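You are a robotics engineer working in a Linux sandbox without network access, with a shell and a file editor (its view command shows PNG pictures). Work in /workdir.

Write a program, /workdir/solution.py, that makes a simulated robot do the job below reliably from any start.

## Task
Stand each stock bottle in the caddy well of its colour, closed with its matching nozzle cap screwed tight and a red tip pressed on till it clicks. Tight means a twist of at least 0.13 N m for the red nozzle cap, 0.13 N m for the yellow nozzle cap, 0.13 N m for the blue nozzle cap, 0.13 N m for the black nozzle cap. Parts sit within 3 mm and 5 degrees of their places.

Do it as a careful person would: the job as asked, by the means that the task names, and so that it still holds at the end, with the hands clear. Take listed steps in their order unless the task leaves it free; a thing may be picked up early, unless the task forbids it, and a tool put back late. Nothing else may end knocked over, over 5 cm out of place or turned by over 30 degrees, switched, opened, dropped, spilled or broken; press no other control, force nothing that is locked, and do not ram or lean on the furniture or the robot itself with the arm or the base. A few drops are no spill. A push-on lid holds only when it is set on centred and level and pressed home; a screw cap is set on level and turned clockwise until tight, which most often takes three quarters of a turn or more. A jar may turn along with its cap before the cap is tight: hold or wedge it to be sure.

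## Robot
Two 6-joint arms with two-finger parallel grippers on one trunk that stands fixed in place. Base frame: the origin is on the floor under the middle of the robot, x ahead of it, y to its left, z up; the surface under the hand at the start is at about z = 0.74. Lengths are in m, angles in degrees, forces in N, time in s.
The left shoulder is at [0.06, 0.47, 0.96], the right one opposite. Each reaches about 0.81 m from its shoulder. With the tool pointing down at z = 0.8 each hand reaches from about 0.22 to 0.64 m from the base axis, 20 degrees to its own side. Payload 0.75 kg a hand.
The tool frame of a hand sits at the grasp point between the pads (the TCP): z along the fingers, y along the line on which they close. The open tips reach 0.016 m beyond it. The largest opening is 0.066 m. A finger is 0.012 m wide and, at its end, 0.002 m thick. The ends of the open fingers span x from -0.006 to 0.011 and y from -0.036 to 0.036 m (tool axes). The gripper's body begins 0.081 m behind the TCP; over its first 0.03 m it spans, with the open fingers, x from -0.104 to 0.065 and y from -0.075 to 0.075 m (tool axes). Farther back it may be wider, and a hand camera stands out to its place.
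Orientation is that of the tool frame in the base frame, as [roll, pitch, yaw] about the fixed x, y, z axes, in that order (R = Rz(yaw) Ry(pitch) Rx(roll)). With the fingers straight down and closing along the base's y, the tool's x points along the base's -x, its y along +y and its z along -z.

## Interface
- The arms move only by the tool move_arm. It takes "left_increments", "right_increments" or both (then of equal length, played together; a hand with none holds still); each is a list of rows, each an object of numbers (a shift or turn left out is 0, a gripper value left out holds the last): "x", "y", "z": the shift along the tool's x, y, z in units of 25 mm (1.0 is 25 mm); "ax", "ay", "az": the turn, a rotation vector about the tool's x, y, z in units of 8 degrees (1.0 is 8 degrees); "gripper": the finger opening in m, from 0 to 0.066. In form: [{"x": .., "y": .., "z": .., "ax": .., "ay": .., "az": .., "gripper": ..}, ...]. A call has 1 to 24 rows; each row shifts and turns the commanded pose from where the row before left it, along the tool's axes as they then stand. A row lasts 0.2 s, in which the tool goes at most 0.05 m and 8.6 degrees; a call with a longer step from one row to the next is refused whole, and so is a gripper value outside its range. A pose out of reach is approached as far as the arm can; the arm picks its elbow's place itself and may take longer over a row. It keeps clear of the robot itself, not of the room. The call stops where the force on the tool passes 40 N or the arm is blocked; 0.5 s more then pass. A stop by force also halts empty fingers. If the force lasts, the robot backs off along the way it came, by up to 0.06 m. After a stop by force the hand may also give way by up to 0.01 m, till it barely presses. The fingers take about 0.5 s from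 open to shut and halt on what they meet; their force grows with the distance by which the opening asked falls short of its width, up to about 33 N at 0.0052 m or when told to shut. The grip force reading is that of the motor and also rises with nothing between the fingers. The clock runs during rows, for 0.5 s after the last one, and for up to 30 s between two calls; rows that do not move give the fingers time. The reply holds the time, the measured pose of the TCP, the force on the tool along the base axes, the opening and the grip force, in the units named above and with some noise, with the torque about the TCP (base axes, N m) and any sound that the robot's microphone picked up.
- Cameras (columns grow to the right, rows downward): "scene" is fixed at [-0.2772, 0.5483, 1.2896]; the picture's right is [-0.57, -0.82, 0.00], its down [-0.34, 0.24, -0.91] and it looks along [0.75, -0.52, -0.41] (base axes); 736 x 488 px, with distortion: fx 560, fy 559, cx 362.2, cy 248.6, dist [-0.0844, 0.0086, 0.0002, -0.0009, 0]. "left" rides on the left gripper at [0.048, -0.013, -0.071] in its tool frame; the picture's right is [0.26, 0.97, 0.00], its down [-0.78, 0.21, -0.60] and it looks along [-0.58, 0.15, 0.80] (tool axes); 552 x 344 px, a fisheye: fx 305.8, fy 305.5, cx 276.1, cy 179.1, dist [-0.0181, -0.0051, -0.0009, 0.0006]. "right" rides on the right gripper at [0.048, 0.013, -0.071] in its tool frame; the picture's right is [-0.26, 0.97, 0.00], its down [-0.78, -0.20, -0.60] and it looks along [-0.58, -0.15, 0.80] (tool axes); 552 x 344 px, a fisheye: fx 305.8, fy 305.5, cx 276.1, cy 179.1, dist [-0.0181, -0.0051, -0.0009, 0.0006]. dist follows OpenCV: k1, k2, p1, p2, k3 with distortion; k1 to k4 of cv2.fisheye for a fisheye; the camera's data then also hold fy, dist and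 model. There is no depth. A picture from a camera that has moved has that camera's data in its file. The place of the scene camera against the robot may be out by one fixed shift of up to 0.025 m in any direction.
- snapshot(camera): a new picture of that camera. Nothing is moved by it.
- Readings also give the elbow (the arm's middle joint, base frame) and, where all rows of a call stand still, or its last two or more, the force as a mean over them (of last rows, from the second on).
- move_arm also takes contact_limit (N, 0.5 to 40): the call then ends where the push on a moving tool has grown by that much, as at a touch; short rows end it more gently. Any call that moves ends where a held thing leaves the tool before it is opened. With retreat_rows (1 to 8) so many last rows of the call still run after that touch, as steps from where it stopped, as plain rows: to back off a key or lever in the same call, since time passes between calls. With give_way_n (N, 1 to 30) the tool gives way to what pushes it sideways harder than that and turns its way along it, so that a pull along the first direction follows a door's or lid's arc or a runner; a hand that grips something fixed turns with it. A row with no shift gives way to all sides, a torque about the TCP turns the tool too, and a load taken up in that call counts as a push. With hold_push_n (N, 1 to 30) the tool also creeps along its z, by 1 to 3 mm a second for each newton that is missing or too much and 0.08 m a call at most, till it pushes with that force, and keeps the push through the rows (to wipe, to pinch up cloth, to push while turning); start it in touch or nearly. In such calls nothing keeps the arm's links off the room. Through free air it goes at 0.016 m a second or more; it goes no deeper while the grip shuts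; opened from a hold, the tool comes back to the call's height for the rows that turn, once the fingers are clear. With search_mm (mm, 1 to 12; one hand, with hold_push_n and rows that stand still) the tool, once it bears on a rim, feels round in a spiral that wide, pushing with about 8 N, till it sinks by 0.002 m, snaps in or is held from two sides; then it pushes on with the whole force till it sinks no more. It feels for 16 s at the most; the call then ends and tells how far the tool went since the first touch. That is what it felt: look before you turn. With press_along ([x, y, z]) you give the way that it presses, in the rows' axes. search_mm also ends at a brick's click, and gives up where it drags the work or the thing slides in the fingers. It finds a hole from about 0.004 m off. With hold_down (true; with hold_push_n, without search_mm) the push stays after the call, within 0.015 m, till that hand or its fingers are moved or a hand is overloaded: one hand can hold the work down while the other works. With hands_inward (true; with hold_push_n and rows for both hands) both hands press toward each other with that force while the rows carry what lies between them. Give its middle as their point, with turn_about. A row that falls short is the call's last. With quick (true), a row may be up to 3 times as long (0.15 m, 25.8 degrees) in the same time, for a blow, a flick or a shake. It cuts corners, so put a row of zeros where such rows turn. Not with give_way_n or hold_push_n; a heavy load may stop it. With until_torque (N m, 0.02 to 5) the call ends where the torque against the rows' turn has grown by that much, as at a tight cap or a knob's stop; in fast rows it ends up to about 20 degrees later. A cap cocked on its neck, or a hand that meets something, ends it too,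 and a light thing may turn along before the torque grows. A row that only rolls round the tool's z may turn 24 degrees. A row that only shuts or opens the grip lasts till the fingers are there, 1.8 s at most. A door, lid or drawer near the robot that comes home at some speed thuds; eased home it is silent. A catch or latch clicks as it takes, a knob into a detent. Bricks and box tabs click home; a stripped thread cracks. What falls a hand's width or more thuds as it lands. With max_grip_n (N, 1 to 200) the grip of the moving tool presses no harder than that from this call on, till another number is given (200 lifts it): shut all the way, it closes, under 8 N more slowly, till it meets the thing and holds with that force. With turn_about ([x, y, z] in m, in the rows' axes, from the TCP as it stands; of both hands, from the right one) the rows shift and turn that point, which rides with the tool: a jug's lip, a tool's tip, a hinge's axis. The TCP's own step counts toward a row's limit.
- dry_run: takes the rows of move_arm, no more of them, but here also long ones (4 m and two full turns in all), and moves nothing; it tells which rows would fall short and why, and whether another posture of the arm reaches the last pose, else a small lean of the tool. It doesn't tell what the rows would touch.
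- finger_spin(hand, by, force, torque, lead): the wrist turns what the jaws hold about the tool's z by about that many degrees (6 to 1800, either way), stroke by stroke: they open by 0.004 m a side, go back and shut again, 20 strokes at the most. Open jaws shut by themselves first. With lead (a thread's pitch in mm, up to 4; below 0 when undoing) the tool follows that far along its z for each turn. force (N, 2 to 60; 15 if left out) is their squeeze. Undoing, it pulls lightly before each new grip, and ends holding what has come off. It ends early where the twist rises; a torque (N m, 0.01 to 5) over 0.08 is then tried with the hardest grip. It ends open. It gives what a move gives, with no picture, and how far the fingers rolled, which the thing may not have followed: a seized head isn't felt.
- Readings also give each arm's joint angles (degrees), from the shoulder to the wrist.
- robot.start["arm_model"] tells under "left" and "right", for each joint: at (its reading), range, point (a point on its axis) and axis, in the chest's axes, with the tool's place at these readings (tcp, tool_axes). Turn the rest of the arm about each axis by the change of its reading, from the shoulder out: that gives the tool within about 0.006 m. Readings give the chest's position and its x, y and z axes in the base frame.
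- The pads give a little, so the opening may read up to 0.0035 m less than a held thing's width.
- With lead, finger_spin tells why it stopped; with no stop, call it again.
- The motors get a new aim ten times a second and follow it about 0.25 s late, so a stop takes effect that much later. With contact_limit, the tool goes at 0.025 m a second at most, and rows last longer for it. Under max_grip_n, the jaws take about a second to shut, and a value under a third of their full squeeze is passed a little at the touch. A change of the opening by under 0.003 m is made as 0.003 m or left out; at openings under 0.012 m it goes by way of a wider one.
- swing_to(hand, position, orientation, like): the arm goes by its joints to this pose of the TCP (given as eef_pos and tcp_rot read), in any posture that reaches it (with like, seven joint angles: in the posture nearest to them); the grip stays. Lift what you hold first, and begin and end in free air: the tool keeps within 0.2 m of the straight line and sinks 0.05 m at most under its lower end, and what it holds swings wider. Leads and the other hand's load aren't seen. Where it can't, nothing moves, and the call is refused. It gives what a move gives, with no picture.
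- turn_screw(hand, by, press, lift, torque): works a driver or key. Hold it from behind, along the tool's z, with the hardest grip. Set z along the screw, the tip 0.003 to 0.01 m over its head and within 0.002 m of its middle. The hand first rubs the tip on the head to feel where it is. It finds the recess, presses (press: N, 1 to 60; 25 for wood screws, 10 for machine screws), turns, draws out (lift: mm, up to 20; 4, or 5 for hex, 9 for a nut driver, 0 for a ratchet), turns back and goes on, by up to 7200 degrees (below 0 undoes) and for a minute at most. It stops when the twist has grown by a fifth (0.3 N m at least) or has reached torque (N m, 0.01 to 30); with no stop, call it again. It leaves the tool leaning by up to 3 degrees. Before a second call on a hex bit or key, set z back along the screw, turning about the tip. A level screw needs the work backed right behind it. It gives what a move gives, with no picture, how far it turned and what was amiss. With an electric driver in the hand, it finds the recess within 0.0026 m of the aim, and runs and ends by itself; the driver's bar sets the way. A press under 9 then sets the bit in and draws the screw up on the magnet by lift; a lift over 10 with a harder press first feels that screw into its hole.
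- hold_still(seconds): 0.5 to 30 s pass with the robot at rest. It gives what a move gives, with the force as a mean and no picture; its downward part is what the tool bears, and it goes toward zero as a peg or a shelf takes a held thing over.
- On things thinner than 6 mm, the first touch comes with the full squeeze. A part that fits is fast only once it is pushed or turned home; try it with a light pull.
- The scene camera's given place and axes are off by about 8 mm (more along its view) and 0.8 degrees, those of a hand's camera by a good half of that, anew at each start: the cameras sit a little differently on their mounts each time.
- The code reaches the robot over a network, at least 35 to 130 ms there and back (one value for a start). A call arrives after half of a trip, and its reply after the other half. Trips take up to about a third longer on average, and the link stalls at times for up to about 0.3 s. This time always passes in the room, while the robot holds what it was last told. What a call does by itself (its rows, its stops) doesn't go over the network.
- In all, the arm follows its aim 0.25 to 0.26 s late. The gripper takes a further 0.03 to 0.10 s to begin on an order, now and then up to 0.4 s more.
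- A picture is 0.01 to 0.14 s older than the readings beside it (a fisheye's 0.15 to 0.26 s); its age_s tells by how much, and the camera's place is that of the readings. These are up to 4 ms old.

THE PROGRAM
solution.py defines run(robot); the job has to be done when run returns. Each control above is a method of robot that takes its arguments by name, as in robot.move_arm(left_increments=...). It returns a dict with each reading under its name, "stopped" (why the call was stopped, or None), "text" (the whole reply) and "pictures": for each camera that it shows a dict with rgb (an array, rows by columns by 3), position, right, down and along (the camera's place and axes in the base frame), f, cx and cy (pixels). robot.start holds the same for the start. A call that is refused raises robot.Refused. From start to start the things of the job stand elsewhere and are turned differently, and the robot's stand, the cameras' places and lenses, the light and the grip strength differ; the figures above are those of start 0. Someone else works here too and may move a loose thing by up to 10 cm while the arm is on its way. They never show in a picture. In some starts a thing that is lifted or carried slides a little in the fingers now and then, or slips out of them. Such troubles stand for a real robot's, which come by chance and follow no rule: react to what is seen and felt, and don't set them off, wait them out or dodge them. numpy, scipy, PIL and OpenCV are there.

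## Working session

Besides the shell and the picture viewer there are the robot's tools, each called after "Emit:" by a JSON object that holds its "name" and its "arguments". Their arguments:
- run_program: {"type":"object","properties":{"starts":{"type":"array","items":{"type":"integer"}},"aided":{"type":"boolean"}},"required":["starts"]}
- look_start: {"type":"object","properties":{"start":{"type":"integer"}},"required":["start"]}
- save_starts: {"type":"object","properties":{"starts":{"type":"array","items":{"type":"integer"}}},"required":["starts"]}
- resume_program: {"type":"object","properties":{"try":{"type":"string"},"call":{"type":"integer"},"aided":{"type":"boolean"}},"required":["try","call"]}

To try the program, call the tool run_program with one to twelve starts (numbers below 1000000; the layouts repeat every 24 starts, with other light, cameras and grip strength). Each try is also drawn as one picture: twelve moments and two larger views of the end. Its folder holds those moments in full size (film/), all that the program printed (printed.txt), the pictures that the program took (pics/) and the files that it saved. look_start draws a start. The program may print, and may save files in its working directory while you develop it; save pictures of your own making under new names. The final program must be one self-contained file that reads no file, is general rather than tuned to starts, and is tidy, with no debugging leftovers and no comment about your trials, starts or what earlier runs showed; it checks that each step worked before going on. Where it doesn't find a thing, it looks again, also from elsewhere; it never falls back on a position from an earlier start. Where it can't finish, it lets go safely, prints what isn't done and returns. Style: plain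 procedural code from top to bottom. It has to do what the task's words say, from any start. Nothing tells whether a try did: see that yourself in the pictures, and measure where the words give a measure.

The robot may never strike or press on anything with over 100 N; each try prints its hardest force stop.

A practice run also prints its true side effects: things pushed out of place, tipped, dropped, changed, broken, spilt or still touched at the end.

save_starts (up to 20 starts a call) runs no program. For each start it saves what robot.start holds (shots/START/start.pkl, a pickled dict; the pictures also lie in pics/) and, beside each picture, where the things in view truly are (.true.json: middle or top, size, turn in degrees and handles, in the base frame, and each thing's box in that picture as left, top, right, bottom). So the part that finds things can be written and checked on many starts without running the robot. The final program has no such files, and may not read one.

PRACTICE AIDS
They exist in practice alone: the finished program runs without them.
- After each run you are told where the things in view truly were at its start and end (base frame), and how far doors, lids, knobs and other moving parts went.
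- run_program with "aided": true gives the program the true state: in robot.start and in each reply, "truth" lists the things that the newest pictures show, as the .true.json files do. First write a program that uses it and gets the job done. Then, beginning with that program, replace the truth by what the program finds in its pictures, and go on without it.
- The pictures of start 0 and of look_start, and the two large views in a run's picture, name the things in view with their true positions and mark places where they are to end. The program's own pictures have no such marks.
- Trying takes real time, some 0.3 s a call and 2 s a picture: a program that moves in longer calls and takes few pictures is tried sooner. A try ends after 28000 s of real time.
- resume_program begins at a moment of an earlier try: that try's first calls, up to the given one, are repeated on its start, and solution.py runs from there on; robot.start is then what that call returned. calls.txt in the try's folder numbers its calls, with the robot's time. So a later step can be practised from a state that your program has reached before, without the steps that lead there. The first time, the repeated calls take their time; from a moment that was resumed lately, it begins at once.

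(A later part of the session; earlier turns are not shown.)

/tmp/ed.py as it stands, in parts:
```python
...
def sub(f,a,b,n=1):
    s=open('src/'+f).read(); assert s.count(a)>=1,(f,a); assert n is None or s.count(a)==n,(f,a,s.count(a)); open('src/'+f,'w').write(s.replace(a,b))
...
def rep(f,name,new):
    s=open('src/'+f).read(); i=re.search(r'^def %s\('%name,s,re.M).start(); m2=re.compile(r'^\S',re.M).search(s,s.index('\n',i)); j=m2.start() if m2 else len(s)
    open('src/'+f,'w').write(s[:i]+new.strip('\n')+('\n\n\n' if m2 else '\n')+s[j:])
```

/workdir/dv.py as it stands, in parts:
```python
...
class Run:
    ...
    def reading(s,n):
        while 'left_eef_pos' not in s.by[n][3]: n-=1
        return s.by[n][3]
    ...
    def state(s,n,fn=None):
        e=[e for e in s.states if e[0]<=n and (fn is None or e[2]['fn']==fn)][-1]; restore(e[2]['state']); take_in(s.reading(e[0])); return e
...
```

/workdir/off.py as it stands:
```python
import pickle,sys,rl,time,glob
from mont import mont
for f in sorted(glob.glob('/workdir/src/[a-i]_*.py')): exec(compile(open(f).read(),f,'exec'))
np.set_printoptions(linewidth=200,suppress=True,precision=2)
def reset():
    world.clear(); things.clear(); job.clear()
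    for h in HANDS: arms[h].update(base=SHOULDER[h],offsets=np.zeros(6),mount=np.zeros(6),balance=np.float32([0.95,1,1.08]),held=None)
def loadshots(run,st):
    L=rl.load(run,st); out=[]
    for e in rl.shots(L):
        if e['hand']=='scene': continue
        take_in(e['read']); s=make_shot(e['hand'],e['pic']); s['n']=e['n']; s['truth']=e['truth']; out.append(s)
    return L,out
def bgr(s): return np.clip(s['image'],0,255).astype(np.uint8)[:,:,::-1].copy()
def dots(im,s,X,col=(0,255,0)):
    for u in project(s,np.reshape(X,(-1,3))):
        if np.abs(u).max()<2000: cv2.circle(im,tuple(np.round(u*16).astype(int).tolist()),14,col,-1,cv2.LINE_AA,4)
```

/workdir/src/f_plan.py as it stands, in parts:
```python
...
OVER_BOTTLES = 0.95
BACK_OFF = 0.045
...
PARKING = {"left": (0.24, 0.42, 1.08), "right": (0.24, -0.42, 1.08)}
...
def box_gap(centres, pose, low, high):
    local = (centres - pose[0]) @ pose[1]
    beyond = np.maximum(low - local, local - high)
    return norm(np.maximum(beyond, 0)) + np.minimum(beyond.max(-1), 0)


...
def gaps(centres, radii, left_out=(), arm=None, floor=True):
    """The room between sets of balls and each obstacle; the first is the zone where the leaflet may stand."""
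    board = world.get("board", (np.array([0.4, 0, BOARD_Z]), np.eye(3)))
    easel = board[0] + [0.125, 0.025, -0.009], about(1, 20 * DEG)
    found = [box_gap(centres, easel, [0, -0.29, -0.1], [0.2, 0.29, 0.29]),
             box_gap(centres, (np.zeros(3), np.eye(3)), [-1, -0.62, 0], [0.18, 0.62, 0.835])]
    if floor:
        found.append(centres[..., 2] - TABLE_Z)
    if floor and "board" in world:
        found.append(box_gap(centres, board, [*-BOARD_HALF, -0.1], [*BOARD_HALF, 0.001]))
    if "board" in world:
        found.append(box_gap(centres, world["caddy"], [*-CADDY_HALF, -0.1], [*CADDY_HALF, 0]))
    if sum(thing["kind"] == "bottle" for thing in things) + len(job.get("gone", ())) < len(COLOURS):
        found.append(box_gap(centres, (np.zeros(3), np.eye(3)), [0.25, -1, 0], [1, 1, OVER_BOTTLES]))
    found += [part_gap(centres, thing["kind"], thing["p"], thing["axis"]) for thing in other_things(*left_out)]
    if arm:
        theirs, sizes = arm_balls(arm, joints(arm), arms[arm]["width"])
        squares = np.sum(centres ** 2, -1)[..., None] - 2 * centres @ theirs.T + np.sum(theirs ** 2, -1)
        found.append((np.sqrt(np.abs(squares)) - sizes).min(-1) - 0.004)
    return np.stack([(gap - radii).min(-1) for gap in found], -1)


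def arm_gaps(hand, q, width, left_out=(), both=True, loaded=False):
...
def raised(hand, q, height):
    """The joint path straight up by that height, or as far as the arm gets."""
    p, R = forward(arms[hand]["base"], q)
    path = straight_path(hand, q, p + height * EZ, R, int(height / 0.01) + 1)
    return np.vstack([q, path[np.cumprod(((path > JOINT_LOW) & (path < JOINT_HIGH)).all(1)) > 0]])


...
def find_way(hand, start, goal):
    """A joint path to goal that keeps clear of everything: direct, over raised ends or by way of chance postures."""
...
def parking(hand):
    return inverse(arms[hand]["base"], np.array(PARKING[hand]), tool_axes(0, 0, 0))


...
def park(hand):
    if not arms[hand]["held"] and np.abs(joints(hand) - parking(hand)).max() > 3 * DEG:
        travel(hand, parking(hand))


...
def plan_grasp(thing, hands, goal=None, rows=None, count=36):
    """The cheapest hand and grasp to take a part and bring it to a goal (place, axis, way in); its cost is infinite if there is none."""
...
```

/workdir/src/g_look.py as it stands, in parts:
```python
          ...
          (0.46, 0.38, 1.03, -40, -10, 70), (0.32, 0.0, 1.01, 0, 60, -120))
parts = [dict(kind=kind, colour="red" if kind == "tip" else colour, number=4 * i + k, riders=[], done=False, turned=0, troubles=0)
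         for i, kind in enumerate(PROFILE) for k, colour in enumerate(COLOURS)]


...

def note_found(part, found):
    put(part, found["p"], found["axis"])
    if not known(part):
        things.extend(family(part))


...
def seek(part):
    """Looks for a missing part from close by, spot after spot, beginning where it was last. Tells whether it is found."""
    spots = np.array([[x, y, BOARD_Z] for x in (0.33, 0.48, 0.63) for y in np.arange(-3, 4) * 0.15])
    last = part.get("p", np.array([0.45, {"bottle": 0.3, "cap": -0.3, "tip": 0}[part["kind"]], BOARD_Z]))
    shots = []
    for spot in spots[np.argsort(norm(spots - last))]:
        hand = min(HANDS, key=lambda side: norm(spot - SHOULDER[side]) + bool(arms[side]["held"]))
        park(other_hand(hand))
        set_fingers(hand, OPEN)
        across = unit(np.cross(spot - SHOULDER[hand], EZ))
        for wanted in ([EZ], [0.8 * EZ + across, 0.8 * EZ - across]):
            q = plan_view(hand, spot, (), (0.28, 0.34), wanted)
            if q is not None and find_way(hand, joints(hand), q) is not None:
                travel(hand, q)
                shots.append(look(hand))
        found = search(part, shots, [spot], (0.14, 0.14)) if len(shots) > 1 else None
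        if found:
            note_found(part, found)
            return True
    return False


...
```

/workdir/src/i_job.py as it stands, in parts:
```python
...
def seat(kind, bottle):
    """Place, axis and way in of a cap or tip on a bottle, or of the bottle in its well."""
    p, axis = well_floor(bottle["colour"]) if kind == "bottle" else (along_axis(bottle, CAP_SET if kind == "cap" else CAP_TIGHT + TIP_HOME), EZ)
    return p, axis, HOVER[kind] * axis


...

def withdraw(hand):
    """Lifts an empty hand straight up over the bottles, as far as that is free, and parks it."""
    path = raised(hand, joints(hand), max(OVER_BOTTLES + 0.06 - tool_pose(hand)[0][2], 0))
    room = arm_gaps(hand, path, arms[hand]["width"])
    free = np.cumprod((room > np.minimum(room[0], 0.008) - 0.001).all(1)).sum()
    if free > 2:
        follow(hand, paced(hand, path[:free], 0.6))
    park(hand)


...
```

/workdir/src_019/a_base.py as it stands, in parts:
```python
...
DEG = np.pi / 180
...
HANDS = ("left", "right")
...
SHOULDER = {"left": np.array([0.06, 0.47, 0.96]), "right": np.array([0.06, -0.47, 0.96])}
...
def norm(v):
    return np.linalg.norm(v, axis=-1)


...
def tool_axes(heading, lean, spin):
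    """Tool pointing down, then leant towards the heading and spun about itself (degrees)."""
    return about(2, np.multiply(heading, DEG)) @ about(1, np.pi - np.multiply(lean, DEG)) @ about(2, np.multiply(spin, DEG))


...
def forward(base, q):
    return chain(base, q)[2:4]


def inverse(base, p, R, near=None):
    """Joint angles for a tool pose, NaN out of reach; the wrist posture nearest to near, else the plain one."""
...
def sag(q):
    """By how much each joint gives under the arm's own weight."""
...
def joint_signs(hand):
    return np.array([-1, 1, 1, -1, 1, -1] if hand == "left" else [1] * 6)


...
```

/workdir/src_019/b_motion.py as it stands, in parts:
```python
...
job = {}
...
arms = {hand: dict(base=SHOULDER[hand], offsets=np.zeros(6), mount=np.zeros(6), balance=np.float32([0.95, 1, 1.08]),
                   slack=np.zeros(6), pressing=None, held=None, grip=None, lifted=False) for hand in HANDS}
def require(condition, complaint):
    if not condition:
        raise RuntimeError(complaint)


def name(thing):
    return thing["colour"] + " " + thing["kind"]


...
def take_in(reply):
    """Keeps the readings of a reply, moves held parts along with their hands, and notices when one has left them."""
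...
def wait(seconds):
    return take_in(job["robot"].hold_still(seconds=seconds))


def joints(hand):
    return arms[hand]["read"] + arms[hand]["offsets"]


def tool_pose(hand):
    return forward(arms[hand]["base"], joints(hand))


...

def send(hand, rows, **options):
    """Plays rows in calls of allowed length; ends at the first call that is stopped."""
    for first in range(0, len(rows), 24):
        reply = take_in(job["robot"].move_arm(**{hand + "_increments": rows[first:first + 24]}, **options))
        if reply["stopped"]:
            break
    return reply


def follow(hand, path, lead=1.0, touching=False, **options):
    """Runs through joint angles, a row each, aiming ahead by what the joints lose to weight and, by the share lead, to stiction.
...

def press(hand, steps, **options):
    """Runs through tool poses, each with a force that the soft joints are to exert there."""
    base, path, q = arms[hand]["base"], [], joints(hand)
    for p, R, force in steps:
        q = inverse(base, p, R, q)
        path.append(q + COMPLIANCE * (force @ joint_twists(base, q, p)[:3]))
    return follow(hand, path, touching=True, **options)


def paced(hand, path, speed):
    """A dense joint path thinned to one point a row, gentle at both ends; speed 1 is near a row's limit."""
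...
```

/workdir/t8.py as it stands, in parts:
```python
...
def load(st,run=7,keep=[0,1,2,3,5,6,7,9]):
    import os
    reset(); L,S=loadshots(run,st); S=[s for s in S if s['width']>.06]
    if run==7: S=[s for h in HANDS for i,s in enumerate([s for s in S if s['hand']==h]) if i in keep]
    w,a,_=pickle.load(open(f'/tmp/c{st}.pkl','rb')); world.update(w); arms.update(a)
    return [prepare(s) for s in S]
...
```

View /workdir/v/a.png

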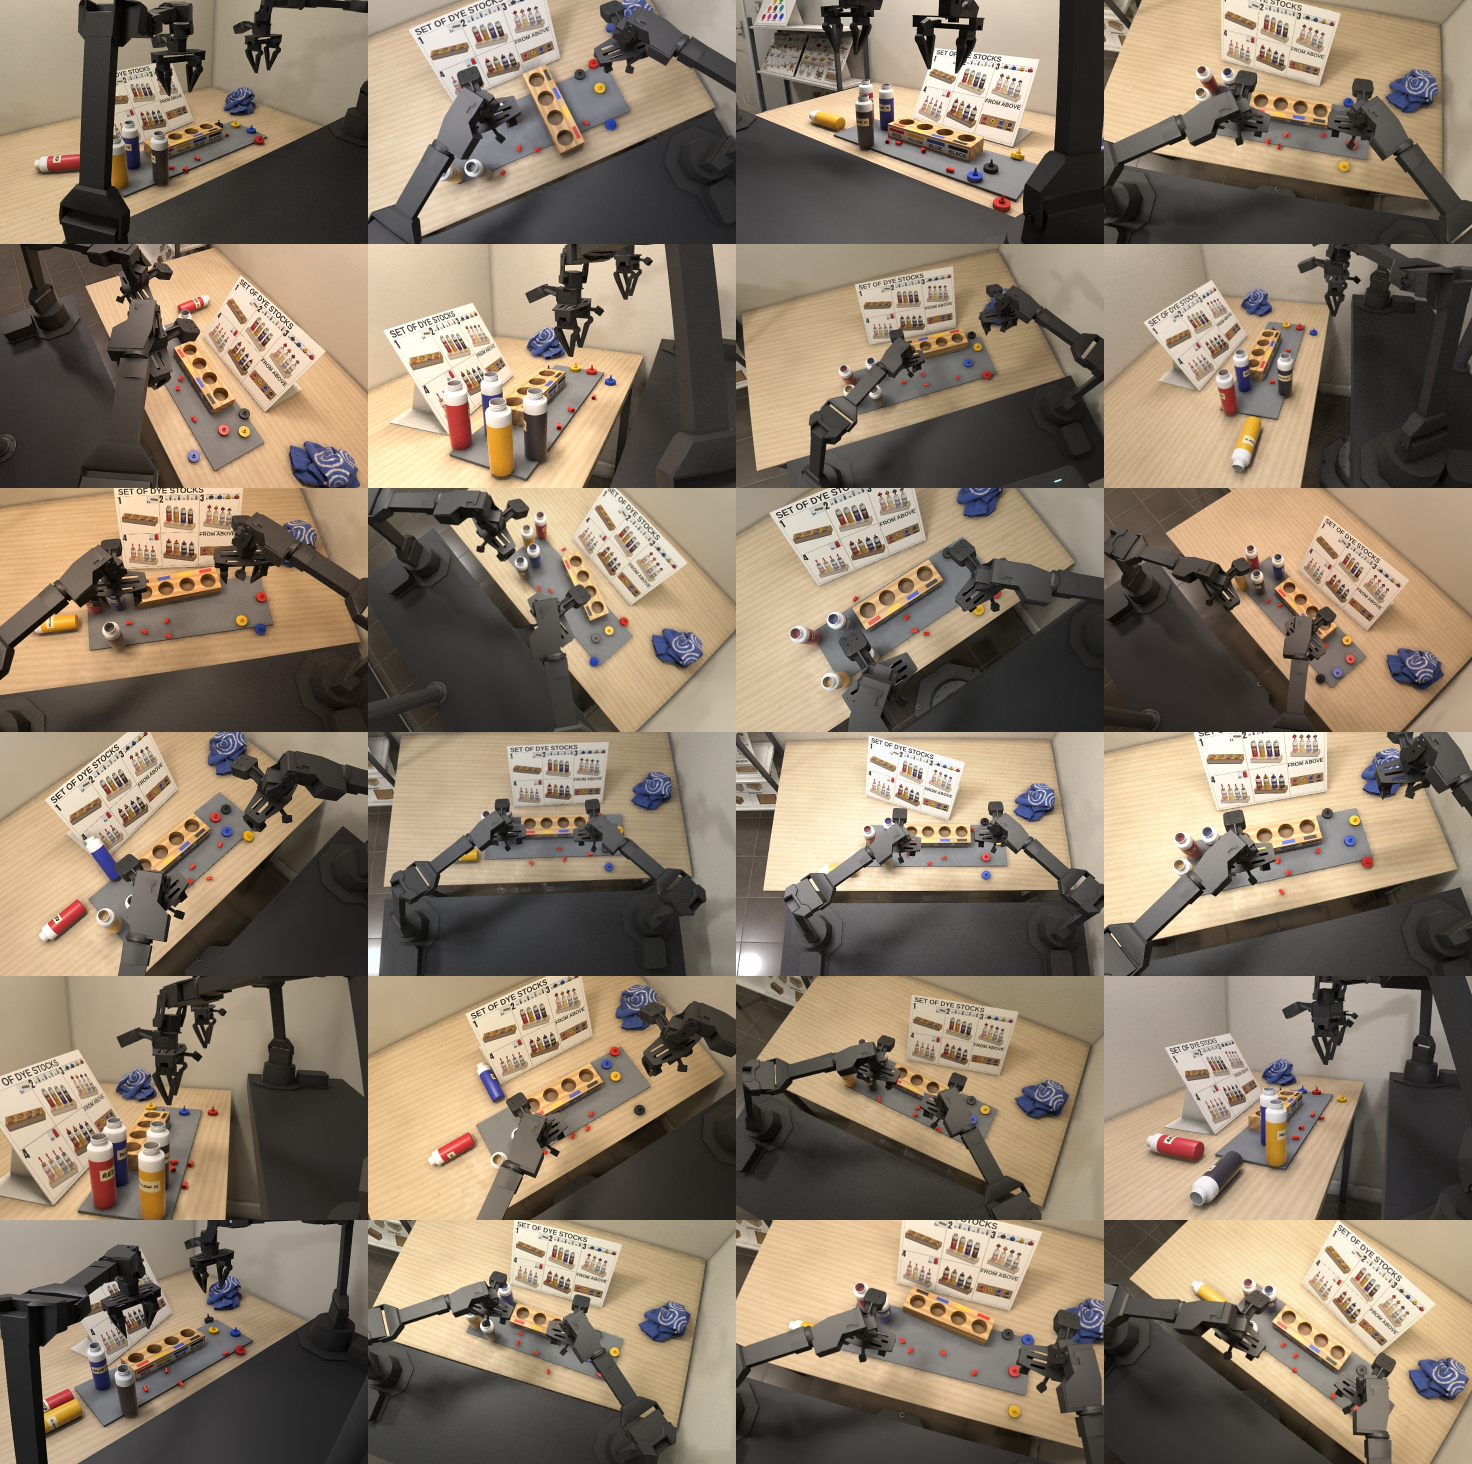

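```bash
cd /workdir; sed -n 132,146p runs/019_start126/trace.txt; cat > t45.py <<'E'
from dv import *
import glob,json
for s in range(0,24,3):
    f=glob.glob(f'shots/{s}/pics/*scene.true.json')[0]; t=json.load(open(f)); L=t if isinstance(t,list) else t.get('things',t)
    print(s,[(x['name'],x.get('centre',x.get('top')),x.get('size')) for x in L if 'shirt' in x['name'].lower() or 'board' in x['name']])
r=Run(19,126); e=r.state(331,'grasp'); print(e[0])
tip=parts[8]; bottle=[p for p in parts if p['riders'] and not p['done']][0]
print(name(bottle),bottle['p'],tip['p'])
plan=plan_grasp(tip,HANDS,seat('tip',bottle)); print(plan)
h=plan['hand']; take_in(r.reading(331)); 
goal=inverse(arms[h]['base'],plan['p']-BACK_OFF*plan['R'][:,2],plan['R'])
print(joints(h)/DEG,goal/DEG,arms[h]['width'])
np.set_printoptions(linewidth=200,suppress=True,precision=0)
print(arm_gaps(h,joints(h),arms[h]['width'])*1000); print(arm_gaps(h,joints(h),.065)*1000); print(arm_gaps(h,goal,arms[h]['width'])*1000)
print([name(t) for t in things])
print(find_way(h,joints(h),parking(h)) is None, find_way(h,parking(h),goal) is None)
E
./py t45.py
```

```text
308 610 ...  spin 96 turned 315 T 0.07 e [-0.2  0.5  0.4] F[-1.8 -1.3  7.7] o37.6  
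318 630 ...  bear (2.5, 5) e [-0.4  0.2  0.4] 0.1 F[1.2 1.1 9.9] o37.5  
319 634 ...  spin 110 turned 424 T 0.09 e [-0.8 -0.1  0.2] F[ 0.6 -0.1  8.6] o37.5  
320 635 ...  spin 110 turned 452 T -0.31 e [-1.   1.2 -0.2] F[0.6 1.9 0.5] o37.6 stopped in row 5 (right hand)
321 636 ...  spin 4 turned 455 T 0.3 e [-1.1  1.  -0.1] F[-2.7 -1.3  3.3] o37.6  
324 639 ...  twist 0.30
324 639 ... let_go right
327 644 .. let_go left
329 647 . press_tip_on yellow bottle1
329 647 .. grasp red tip8
331 654 ... !! the left arm finds no free way 
331 654 . free_hands
334 667 . survey
390 782 .  caddy [338, 342, 345, 348, 351, 354, 357, 360, 366, 370, 373, 376, 379, 382, 385, 388] [ 0.2 -1.4 -0.6] 0.96
390 782 .  fit blue bottle [373, 345, 360, 388, 351, 379, 366, 385] d [-0.8 -0.2  0.3] 0.2 m0.95 a0.72 c0.54
0 [('grey work board', [0.455, -0.015, 0.744], [0.64, 0.2, 0.009])]
3 [('grey work board', [0.455, -0.015, 0.744], [0.64, 0.2, 0.009])]
6 [('grey work board', [0.405, -0.015, 0.744], [0.64, 0.2, 0.009]), ('blue tie-dyed t-shirt', [0.622, -0.504, 0.772], None)]
9 [('grey work board', [0.455, -0.015, 0.744], [0.64, 0.2, 0.009])]
12 [('grey work board', [0.505, -0.115, 0.744], [0.64, 0.2, 0.009])]
15 [('grey work board', [0.455, -0.07, 0.744], [0.64, 0.2, 0.009]), ('blue tie-dyed t-shirt', [0.672, -0.554, 0.772], None)]
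18 [('grey work board', [0.458, -0.012, 0.744], [0.64, 0.2, 0.009])]
21 [('grey work board', [0.408, -0.064, 0.744], [0.64, 0.2, 0.009])]
329
yellow bottle [ 0.34 -0.08  0.75] [0.39 0.07 0.76]
{'cost': np.float64(4.26056875467464), 'hand': 'left', 'depth': np.float64(0.012), 'opening': np.float64(0.022), 'p': array([0.39, 0.08, 0.77]), 'R': array([[-0.12,  0.99,  0.04],
       [ 0.94,  0.13, -0.3 ],
       [-0.31,  0.  , -0.95]])}
[-56.6   43.17 111.71  17.6  -60.24  -7.09] [-44.37  31.56  95.54 -17.19  39.98  50.22] 0.0218
[179.  43.  42.  33. 110. 169.   7. 146.  17. 225.  57. 176. 297.  59.  50. 196. 124. 409.]
[173.  43.  42.  33. 102. 169.  19. 127.  17. 218.  62. 160. 292.  59.  50. 181. 122. 400.]
[120. 109.  52.  43.  79. 102.  94. 121.   7. 342.  91. 125. 365.  33.  98. 137. 241. 429.]
['red bottle', 'yellow bottle', 'blue bottle', 'black bottle', 'red cap', 'yellow cap', 'blue cap', 'black cap', 'red tip', 'red tip', 'red tip', 'red tip']
True False
```

```bash
cd /workdir; cat >> t45.py <<'E'
path=raised(h,joints(h),0.2); print(len(path)); 
for q in path[::2]: print(q/DEG, arm_gaps(h,q,arms[h]['width'])*1000)
E
./py t45.py | tail -13
```

```text
True False
22
[-57.  43. 112.  18. -60.  -7.] [179.  43.  42.  33. 110. 169.   7. 146.  17. 225.  57. 176. 297.  59.  50. 196. 124. 409.]
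[-57.  40. 113.  18. -58.  -8.] [185.  45.  61.  52. 116. 170.   7. 149.  17. 231.  40. 171. 302.  75.  63. 190. 136. 399.]
[-57.  37. 114.  18. -56.  -9.] [192.  53.  80.  71. 124. 170.   7. 152.  18. 239.  23. 168. 308.  88.  78. 186. 150. 390.]
[-57.  34. 114.  19. -53. -10.] [198.  64.  99.  90. 134. 172.   8. 155.  24. 248.  14. 166. 316. 103.  94. 183. 164. 381.]
[-57.  31. 114.  20. -51. -11.] [205.  78. 118. 109. 146. 175.  18. 158.  33. 259.  14. 166. 324. 119. 110. 182. 180. 372.]
[-57.  28. 115.  21. -48. -12.] [211.  93. 137. 128. 159. 180.  26. 161.  42. 270.  20. 168. 333. 135. 128. 182. 196. 362.]
[-57.  25. 114.  22. -45. -14.] [218. 109. 156. 147. 172. 186.  41. 165.  54. 282.  33. 170. 343. 152. 146. 183. 212. 353.]
[-57.  22. 114.  23. -43. -15.] [224. 115. 175. 167. 187. 194.  59. 171.  68. 294.  44. 174. 353. 169. 164. 186. 229. 344.]
[-57.  19. 113.  24. -40. -17.] [231. 116. 194. 186. 203. 203.  77. 179.  83. 306.  59. 179. 364. 187. 182. 189. 246. 336.]
[-57.  17. 113.  26. -37. -20.] [237. 118. 213. 205. 216. 211.  96. 188. 100. 319.  76. 186. 376. 205. 200. 194. 264. 329.]
[-57.  15. 112.  28. -34. -22.] [244. 119. 214. 224. 230. 221. 114. 198. 117. 333.  94. 195. 389. 223. 218. 200. 281. 322.]
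```

```bash
cd /workdir; cat ed.py; cat > /tmp/e.py <<'E'
from ed import *
sub('src/b_motion.py','''    """Plays rows in calls of allowed length; ends at the first call that is stopped."""''','''    """Plays rows in calls of allowed length; ends at the first call that is stopped or falls short."""''')
sub('src/b_motion.py','''        if reply["stopped"]:
            break
    return reply
''','''        if cut_short(reply):
            break
    return reply
''')
sub('src/b_motion.py','''def send(hand, rows''','''def cut_short(reply):
    return bool(reply["stopped"]) or "out of reach" in reply["text"]


def send(hand, rows''')
sub('src/b_motion.py','''    if reply["stopped"]:
        arm.update(pressing=None, slack=np.zeros(6))''','''    if cut_short(reply):
        arm.update(pressing=None, slack=np.zeros(6))''')
sub('src/b_motion.py','''def press(hand, steps''','''def swing(hand, q):
    """Goes to nearby joint angles by the joints, which also works where the wrist is stretched and rows stall."""
    aim = q - arms[hand]["offsets"] - sag(q)
    p, R = forward(SHOULDER[hand], aim)
    angles, like = Rotation.from_matrix(R).as_euler("xyz", degrees=True), np.insert(aim * joint_signs(hand) / DEG, 2, 0)
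    arms[hand].update(pressing=None, slack=np.zeros(6))
    return take_in(job["robot"].swing_to(hand=hand, position=p.tolist(), orientation=angles.tolist(), like=like.tolist()))


def press(hand, steps''')
rep('src/f_plan.py','travel','''def route(hand, goal):
    """A free joint path to goal, if need be by way of a place high up; else None."""
    path = find_way(hand, joints(hand), goal)
    for via in (inverse(arms[hand]["base"], np.array(PARKING[hand]) * [1.6, 0.5, 1], tool_axes(0, 0, 0)), parking(hand)):
        if path is None:
            legs = find_way(hand, joints(hand), via), find_way(hand, via, goal)
            path = None if any(leg is None for leg in legs) else np.vstack(legs)
    return path


def lift_clear(hand):
    """Lifts an empty hand straight up over the bottles, as far as that is free."""
    path = raised(hand, joints(hand), max(OVER_BOTTLES + 0.06 - tool_pose(hand)[0][2], 0))
    room = arm_gaps(hand, path, arms[hand]["width"])
    free = np.cumprod((room > np.minimum(room[0], 0.008) - 0.001).all(1)).sum()
    if free > 2:
        follow(hand, paced(hand, path[:free], 0.6))


def travel(hand, goal):
    """Moves to the joint angles goal along a free way."""
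    for _ in range(6):
        path = route(hand, goal)
        if path is None and not arms[hand]["held"]:
            lift_clear(hand)
            path = route(hand, goal)
        require(path is not None, f"the {hand} arm finds no free way")
        bent = np.abs(path[:, 4]) > min(12 * DEG, 0.9 * abs(goal[4]))
        if abs(joints(hand)[4]) < 4 * DEG:
            reply = swing(hand, path[bent.argmax()])
        else:
            reply = follow(hand, paced(hand, path, 0.7 if arms[hand]["held"] else 1.0))
        if reply["stopped"]:
            wait(1)
        require(not reply["stopped"], f"the {hand} arm was stopped: {reply['stopped']}")
        if norm(tool_pose(hand)[0] - forward(arms[hand]["base"], goal)[0]) < 0.015 and abs(joints(hand)[3] - goal[3]) < 30 * DEG:
            return
    raise RuntimeError(f"the {hand} arm does not get where it is sent")
''')
rep('src/i_job.py','withdraw','''def withdraw(hand):
    lift_clear(hand)
    park(hand)
''')
sub('src/f_plan.py','''    """The room between sets of balls and each obstacle; the first is the zone where the leaflet may stand."""''','''    """The room between sets of balls and each obstacle; the first is the zone where leaflet and cloth may be."""''')
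sub('src/f_plan.py','''    found = [box_gap(centres, easel, [0, -0.29, -0.1], [0.2, 0.29, 0.29]),
             box_gap(centres, (np.zeros(3), np.eye(3)), [-1, -0.62, 0], [0.18, 0.62, 0.835])]
''','''    leaflet = box_gap(centres, easel, [0, -0.29, -0.1], [0.2, 0.29, 0.29])
    cloth = box_gap(centres, (board[0], np.eye(3)), [0.13, -0.6, -0.1], [0.3, -0.4, 0.07])
    robot_plate = box_gap(centres, (np.zeros(3), np.eye(3)), [-1, -0.62, 0], [0.18, 0.62, 0.835])
    side_wall = centres[..., 1] - board[0][1] + 0.62
    found = [np.minimum(leaflet, cloth), robot_plate, side_wall]
''')
sub('src/g_look.py','''    """Looks for a missing part from close by, spot after spot, beginning where it was last. Tells whether it is found."""
''','''    """Looks for a missing part from close by, spot after spot, beginning where it was last. Tells whether it is found."""
    if part["vain_searches"] >= 2:
        return False
''')
sub('src/g_look.py','''            note_found(part, found)
            return True
    return False''','''            note_found(part, found)
            return True
    part["vain_searches"] += 1
    return False''')
sub('src/g_look.py','''parts = [dict(kind=kind, colour="red" if kind == "tip" else colour, number=4 * i + k, riders=[], done=False, turned=0, troubles=0)
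''','''parts = [dict(kind=kind, colour="red" if kind == "tip" else colour, number=4 * i + k,
              riders=[], done=False, turned=0, troubles=0, vain_searches=0)
''')
E
./py /tmp/e.py 2>&1 || PYTHONPATH=. python3 /tmp/e.py; cat py; cat src/log.py; grep -n 'def travel' -A22 src/f_plan.py | head -5
```

```text
import re
def sub(f,a,b,n=1):
    s=open('src/'+f).read(); assert s.count(a)>=1,(f,a); assert n is None or s.count(a)==n,(f,a,s.count(a)); open('src/'+f,'w').write(s.replace(a,b))
def cut(f,name):
    s=open('src/'+f).read(); m=re.search(r'^def %s\(.*?(?=^\S|\Z)'%name,s,re.S|re.M); assert m,name
    i=m.start(); m2=re.compile(r'^\S',re.M).search(s,s.index('\n',i)); j=m2.start() if m2 else len(s)
    open('src/'+f,'w').write((s[:i]+s[j:]).rstrip('\n')+'\n'); return s[i:j]
def rep(f,name,new):
    s=open('src/'+f).read(); i=re.search(r'^def %s\('%name,s,re.M).start(); m2=re.compile(r'^\S',re.M).search(s,s.index('\n',i)); j=m2.start() if m2 else len(s)
    open('src/'+f,'w').write(s[:i]+new.strip('\n')+('\n\n\n' if m2 else '\n')+s[j:])
Traceback (most recent call last):
  File "/tmp/e.py", line 2, in <module>
    sub('src/b_motion.py','''    """Plays rows in calls of allowed length; ends at the first call that is stopped."""''','''    """Plays rows in calls of allowed length; ends at the first call that is stopped or falls short."""''')
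    ~~~^^^^^^^^^^^^^^^^^^^^^^^^^^^^^^^^^^^^^^^^^^^^^^^^^^^^^^^^^^^^^^^^^^^^^^^^^^^^^^^^^^^^^^^^^^^^^^^^^^^^^^^^^^^^^^^^^^^^^^^^^^^^^^^^^^^^^^^^^^^^^^^^^^^^^^^^^^^^^^^^^^^^^^^^^^^^^^^^^^^^^^^^^^^^^^^^^^^^^^^^^^^^^^^^^^^^^^^^^^^^^^^^
  File "/tmp/ed.py", line 3, in sub
    s=open('src/'+f).read(); assert s.count(a)>=1,(f,a); assert n is None or s.count(a)==n,(f,a,s.count(a)); open('src/'+f,'w').write(s.replace(a,b))
      ~~~~^^^^^^^^^^
FileNotFoundError: [Errno 2] No such file or directory: 'src/src/b_motion.py'
#!/bin/bash
cd /workdir; OMP_NUM_THREADS=1 PYTHONPATH=/workdir:$PYTHONPATH python3 "$@"
import pickle as _pk, time as _tm
class _Log:
    def __init__(s,robot):
        s._r=robot; s.start=robot.start; s.Refused=robot.Refused; s._f=open('log.pkl','wb'); s._n=0; s._w('start',{},robot.start)
    def _w(s,name,kw,r):
        r2=dict(r); r2['pictures']={c:{k:(cv2.imencode('.png',v[:,:,::-1])[1] if k=='rgb' else v) for k,v in p.items()} for c,p in r.get('pictures',{}).items()}
        _pk.dump((s._n,name,kw,r2,_tm.time()),s._f); s._f.flush(); s._n+=1
    def note(s,name,**kw):
        _pk.dump((s._n-1,'note:'+name,kw,{},_tm.time()),s._f); s._f.flush()
    def __getattr__(s,name):
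        def f(**kw):
            r=getattr(s._r,name)(**kw); s._w(name,kw,r); return r
        return f
122:def travel(hand, goal):
123-    """Moves to the joint angles goal; where there is no way from here, by way of a place high up."""
124-    base = arms[hand]["base"]
125-    for _ in range(4):
126-        path = find_way(hand, joints(hand), goal)Traceback (most recent call last):
  File "/tmp/e.py", line 2, in <module>
    sub('src/b_motion.py','''    """Plays rows in calls of allowed length; ends at the first call that is stopped."""''','''    """Plays rows in calls of allowed length; ends at the first call that is stopped or falls short."""''')
    ~~~^^^^^^^^^^^^^^^^^^^^^^^^^^^^^^^^^^^^^^^^^^^^^^^^^^^^^^^^^^^^^^^^^^^^^^^^^^^^^^^^^^^^^^^^^^^^^^^^^^^^^^^^^^^^^^^^^^^^^^^^^^^^^^^^^^^^^^^^^^^^^^^^^^^^^^^^^^^^^^^^^^^^^^^^^^^^^^^^^^^^^^^^^^^^^^^^^^^^^^^^^^^^^^^^^^^^^^^^^^^^^^^^
  File "/tmp/ed.py", line 3, in sub
    s=open('src/'+f).read(); assert s.count(a)>=1,(f,a); assert n is None or s.count(a)==n,(f,a,s.count(a)); open('src/'+f,'w').write(s.replace(a,b))
      ~~~~^^^^^^^^^^
FileNotFoundError: [Errno 2] No such file or directory: 'src/src/b_motion.py'
```

```bash
cd /workdir; sed -i "s#('src/#('#" /tmp/e.py; ./py /tmp/e.py; git -C /workdir status 2>/dev/null | head -1; cat src/c_camera.py
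```

```text
# ---------------------------------------------------------------- pictures

def take_shot(hand):
    wait(0.5)
    return make_shot(hand, job["robot"].snapshot(camera=hand)["pictures"][hand])


def make_shot(hand, picture):
    p, R = forward(SHOULDER[hand], arms[hand]["read"])
    axes = np.array([picture["right"], picture["down"], picture["along"]], float).T
    shot = dict(hand=hand, reads={side: arms[side]["read"] for side in HANDS}, widths={side: arms[side]["width"] for side in HANDS},
                given=((picture["position"] - p) @ R, R.T @ axes), dist=np.array(picture["dist"], float),
                focus=np.array([picture["f"], picture["fy"]]), middle=np.array([picture["cx"], picture["cy"]]),
                image=cv2.GaussianBlur(np.asarray(picture["rgb"], np.float32), (0, 0), 0.7))
    place_camera(shot)
    return shot


def mount(shot):
    """The shot as seen from the tool's frame."""
    arm = arms[shot["hand"]]
    return dict(shot, at=shot["given"][0] + arm["mount"][:3], axes=turn(arm["mount"][3:]) @ shot["given"][1])


def place_camera(shot):
    arm, local = arms[shot["hand"]], mount(shot)
    p, R = shot["tool"] = forward(arm["base"], shot["reads"][shot["hand"]] + arm["offsets"])
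    shot["at"], shot["axes"] = p + R @ local["at"], R @ local["axes"]


def project(shot, points):
    seen = (points - shot["at"]) @ shot["axes"]
    off = np.hypot(seen[..., 0], seen[..., 1]) + 1e-12
    angle = np.arctan2(off, seen[..., 2])
    square, k = np.minimum(angle, 1.4) ** 2, shot["dist"]
    bent = angle * (1 + square * (k[0] + square * (k[1] + square * (k[2] + square * k[3]))))
    return shot["middle"] + shot["focus"] * seen[..., :2] * (bent / off)[..., None]


def pixel_slopes(shot, points):
    """Pixels of the points, and how they move with the points."""
    pixels = project(shot, points + np.vstack([np.zeros(3), np.eye(3) * 1e-4])[:, None])
    return pixels[0], np.moveaxis(pixels[1:] - pixels[0], 0, -1) * 1e4


def sample(image, pixels):
    """The image at the pixels, zero outside it."""
    count = pixels.size // 2
    flat = np.zeros((count // 256 + 1, 256, 2), np.float32)
    flat.reshape(-1, 2)[:count] = pixels.reshape(-1, 2)
    values = cv2.remap(image, flat, None, cv2.INTER_LINEAR)
    return values.reshape((-1,) + image.shape[2:])[:count].reshape(pixels.shape[:-1] + image.shape[2:])


def blot(mask, shot, corners, margin=2):
    """Takes the convex body with these corners out of the mask."""
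    points = (corners[:, None] + np.linspace(0, 1, 7)[:, None, None, None] * (corners - corners[:, None])).reshape(-1, 3) \
        if len(corners) <= 16 else corners
    points = points[unit(points - shot["at"]) @ shot["axes"][:, 2] > 0.1]
    if len(points) > 2:
        hull = cv2.convexHull(np.round(project(shot, points)).astype(np.int32))
        cv2.fillConvexPoly(mask, hull, 0)
        cv2.polylines(mask, [hull], True, 0, 2 * margin + 1)


def finger_points(points, side, width):
    return points * [1, side, 1] + [0, side * width / 2 + 0.0003, 0]


def finger_pieces(width, sides=(1, -1)):
    """The corners of convex pieces that make up the fingers, in the tool's frame."""
    slices = [FINGER_END + share * (FINGER_ROOT - FINGER_END) for share in np.linspace(0, 1, 5)] + [FINGER_HEEL]
    return [finger_points(np.vstack(pair), side, width) for side in sides for pair in zip(slices, slices[1:])]


def clear_view(shot):
    """A mask of the pixels that neither the own fingers nor the other arm cover."""
    mask, other = np.ones(shot["image"].shape[:2], np.float32), other_hand(shot["hand"])
    for corners in finger_pieces(shot["widths"][shot["hand"]]):
        blot(mask, mount(shot), corners, 3)
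    q = shot["reads"][other] + arms[other]["offsets"]
    p, R = forward(arms[other]["base"], q)
    facing = unit(shot["at"] - p) @ R[:, 1] * (shot["widths"][other] < 0.02)
    for corners in finger_pieces(shot["widths"][other], [side for side in (1, -1) if side * facing > -0.4]):
        blot(mask, shot, p + corners @ R.T, 2)
    centres, radii = arm_balls(other, q, shot["widths"][other])
    distance = norm(centres - shot["at"])
    drawn = ((centres - shot["at"]) @ shot["axes"][:, 2] > 0.2 * distance) & (radii > FINGER_BALLS[:-2, 3].max())
    for (u, v), size in zip(project(shot, centres[drawn]), ((radii + 0.006) / distance)[drawn]):
        cv2.circle(mask, (int(u), int(v)), int(1.15 * size * shot["focus"][0]), 0, -1)
    return mask


def ramp(value, low, high):
    return np.clip((value - low) / (high - low), 0, 1).astype(np.float32)


def colour_maps(shot):
    """For each colour, how much each pixel looks like it."""
    image = shot["image"] * arms[shot["hand"]]["balance"] + 6
    red, green, blue = np.moveaxis(image, 2, 0) / image.max(2)
    light = image.max(2) / np.percentile(image.max(2)[shot["clear"] > 0], 75)
    redness, yellowness = np.maximum(red - green, 0), green - blue
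    return dict(red=ramp(redness - 1.5 * np.abs(yellowness), 0.08, 0.4),
                yellow=ramp(yellowness - 0.6 * redness, 0.17, 0.3),
                blue=ramp(-yellowness - redness, 0.08, 0.3),
                black=ramp(np.log(light), np.log(0.7), np.log(0.24)) * ramp(np.abs(yellowness), 0.22, 0.12) * ramp(redness, 0.4, 0.25),
                wood=np.maximum(ramp(red - blue, 0.08, 0.16) * ramp(redness, 0.55, 0.45), ramp(shot["image"][..., 1], 225, 245)),
                light=light)


def prepare(shot):
    place_camera(shot)
    shot["clear"] = clear_view(shot)
    shot["maps"] = colour_maps(shot)
    return shot


def line_points(a, b, spacing):
    count = max(2, int(norm(b - a) / spacing))
    return a + (np.arange(count)[:, None] + 0.5) / count * (b - a), np.tile(unit(b - a), (count, 1))


def ring_directions(count):
    angles = np.arange(count) * 2 * np.pi / count
    return np.stack([np.cos(angles), np.sin(angles), 0 * angles], 1)


def edge_misses(shot, points, along, outward, reach, origin, inside, clear=None, lenient=0.0, depth=0.0):
    """Seeks the edge across each outline point, up to reach pixels off.

    The map inside is to fall across the edge, or from depth pixels within it; lenient is the weight of an edge where it does not.
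    Gives how the misses change as the outline shifts and turns about origin, the misses and their weights;
    a point that is hidden has the weight -1.
    """
    pixels, slopes = pixel_slopes(shot, points)
    tangent = unit(np.einsum("nij,nj->ni", slopes, along))
    normal = tangent[:, ::-1] * [-1, 1]
    across = np.einsum("ni,nij->nj", normal, slopes)
    sign = np.where(np.sum(across * outward, 1) < 0, -1, 1)[:, None]
    normal, across = normal * sign, across * sign
    steps = np.arange(-reach - 2, reach + 2.01, 0.5)
    probes = pixels[:, None] + normal[:, None] * steps[:, None]
    profile = sample(shot["image"], probes + np.array([-1.2, 0, 1.2])[:, None, None, None] * tangent[:, None]).mean(0)
    strength = norm(profile[:, 2:] - profile[:, :-2])[:, 2:-2]
    free = sample(shot["clear"] if clear is None else clear, probes) > 0.99
    free = free[:, :-6] & free[:, 6:] & free[:, 3:-3]
    values, deeper = sample(inside, probes), sample(inside, probes - depth * normal[:, None])
    fits = np.maximum(ramp(values[:, :-6] - values[:, 6:], 0.0, 0.15), 0.8 * ramp(deeper[:, :-6] - values[:, 6:], 0.0, 0.15))
    fits = np.maximum(fits, np.reshape(lenient, (-1, 1)))
    steps = steps[3:-3]
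    merit = np.sqrt(strength) * fits * free * np.exp(-0.5 * (steps / reach) ** 2)
    merit[:, 1:-1] *= (strength[:, 1:-1] >= strength[:, 2:]) & (strength[:, 1:-1] >= strength[:, :-2])
    best, index = merit[:, 1:-1].argmax(1) + 1, np.arange(len(points))
    before, peak, after = (strength[index, best + k] for k in (-1, 0, 1))
    miss = steps[best] + 0.25 * np.clip((before - after) / (before - 2 * peak + after - 1e-9), -2, 2)
    weight = ramp(peak, 2, 8) * fits[index, best] * (merit[index, best] > 0)
    return np.hstack([across, np.cross(points - origin, across)]), miss, np.where(free[:, len(steps) // 2], weight, -1)


def robust_step(J, miss, weight, spread, wanted, reach):
    """The change that best removes the misses, drawn toward wanted within spread; stray misses count little."""
    change = np.zeros(J.shape[1])
    for k in range(6):
        scale = max(0.6, reach * 0.7 * 0.65 ** k)
        weights = 0.3 * np.maximum(weight, 0) / (1 + ((miss - J @ change) / scale) ** 2) ** 2 / min(scale, 1.5) ** 2
        change = np.linalg.solve(J.T @ (J * weights[:, None]) + np.diag(spread ** -2.0), J.T @ (miss * weights) + wanted / spread ** 2)
    return change
```

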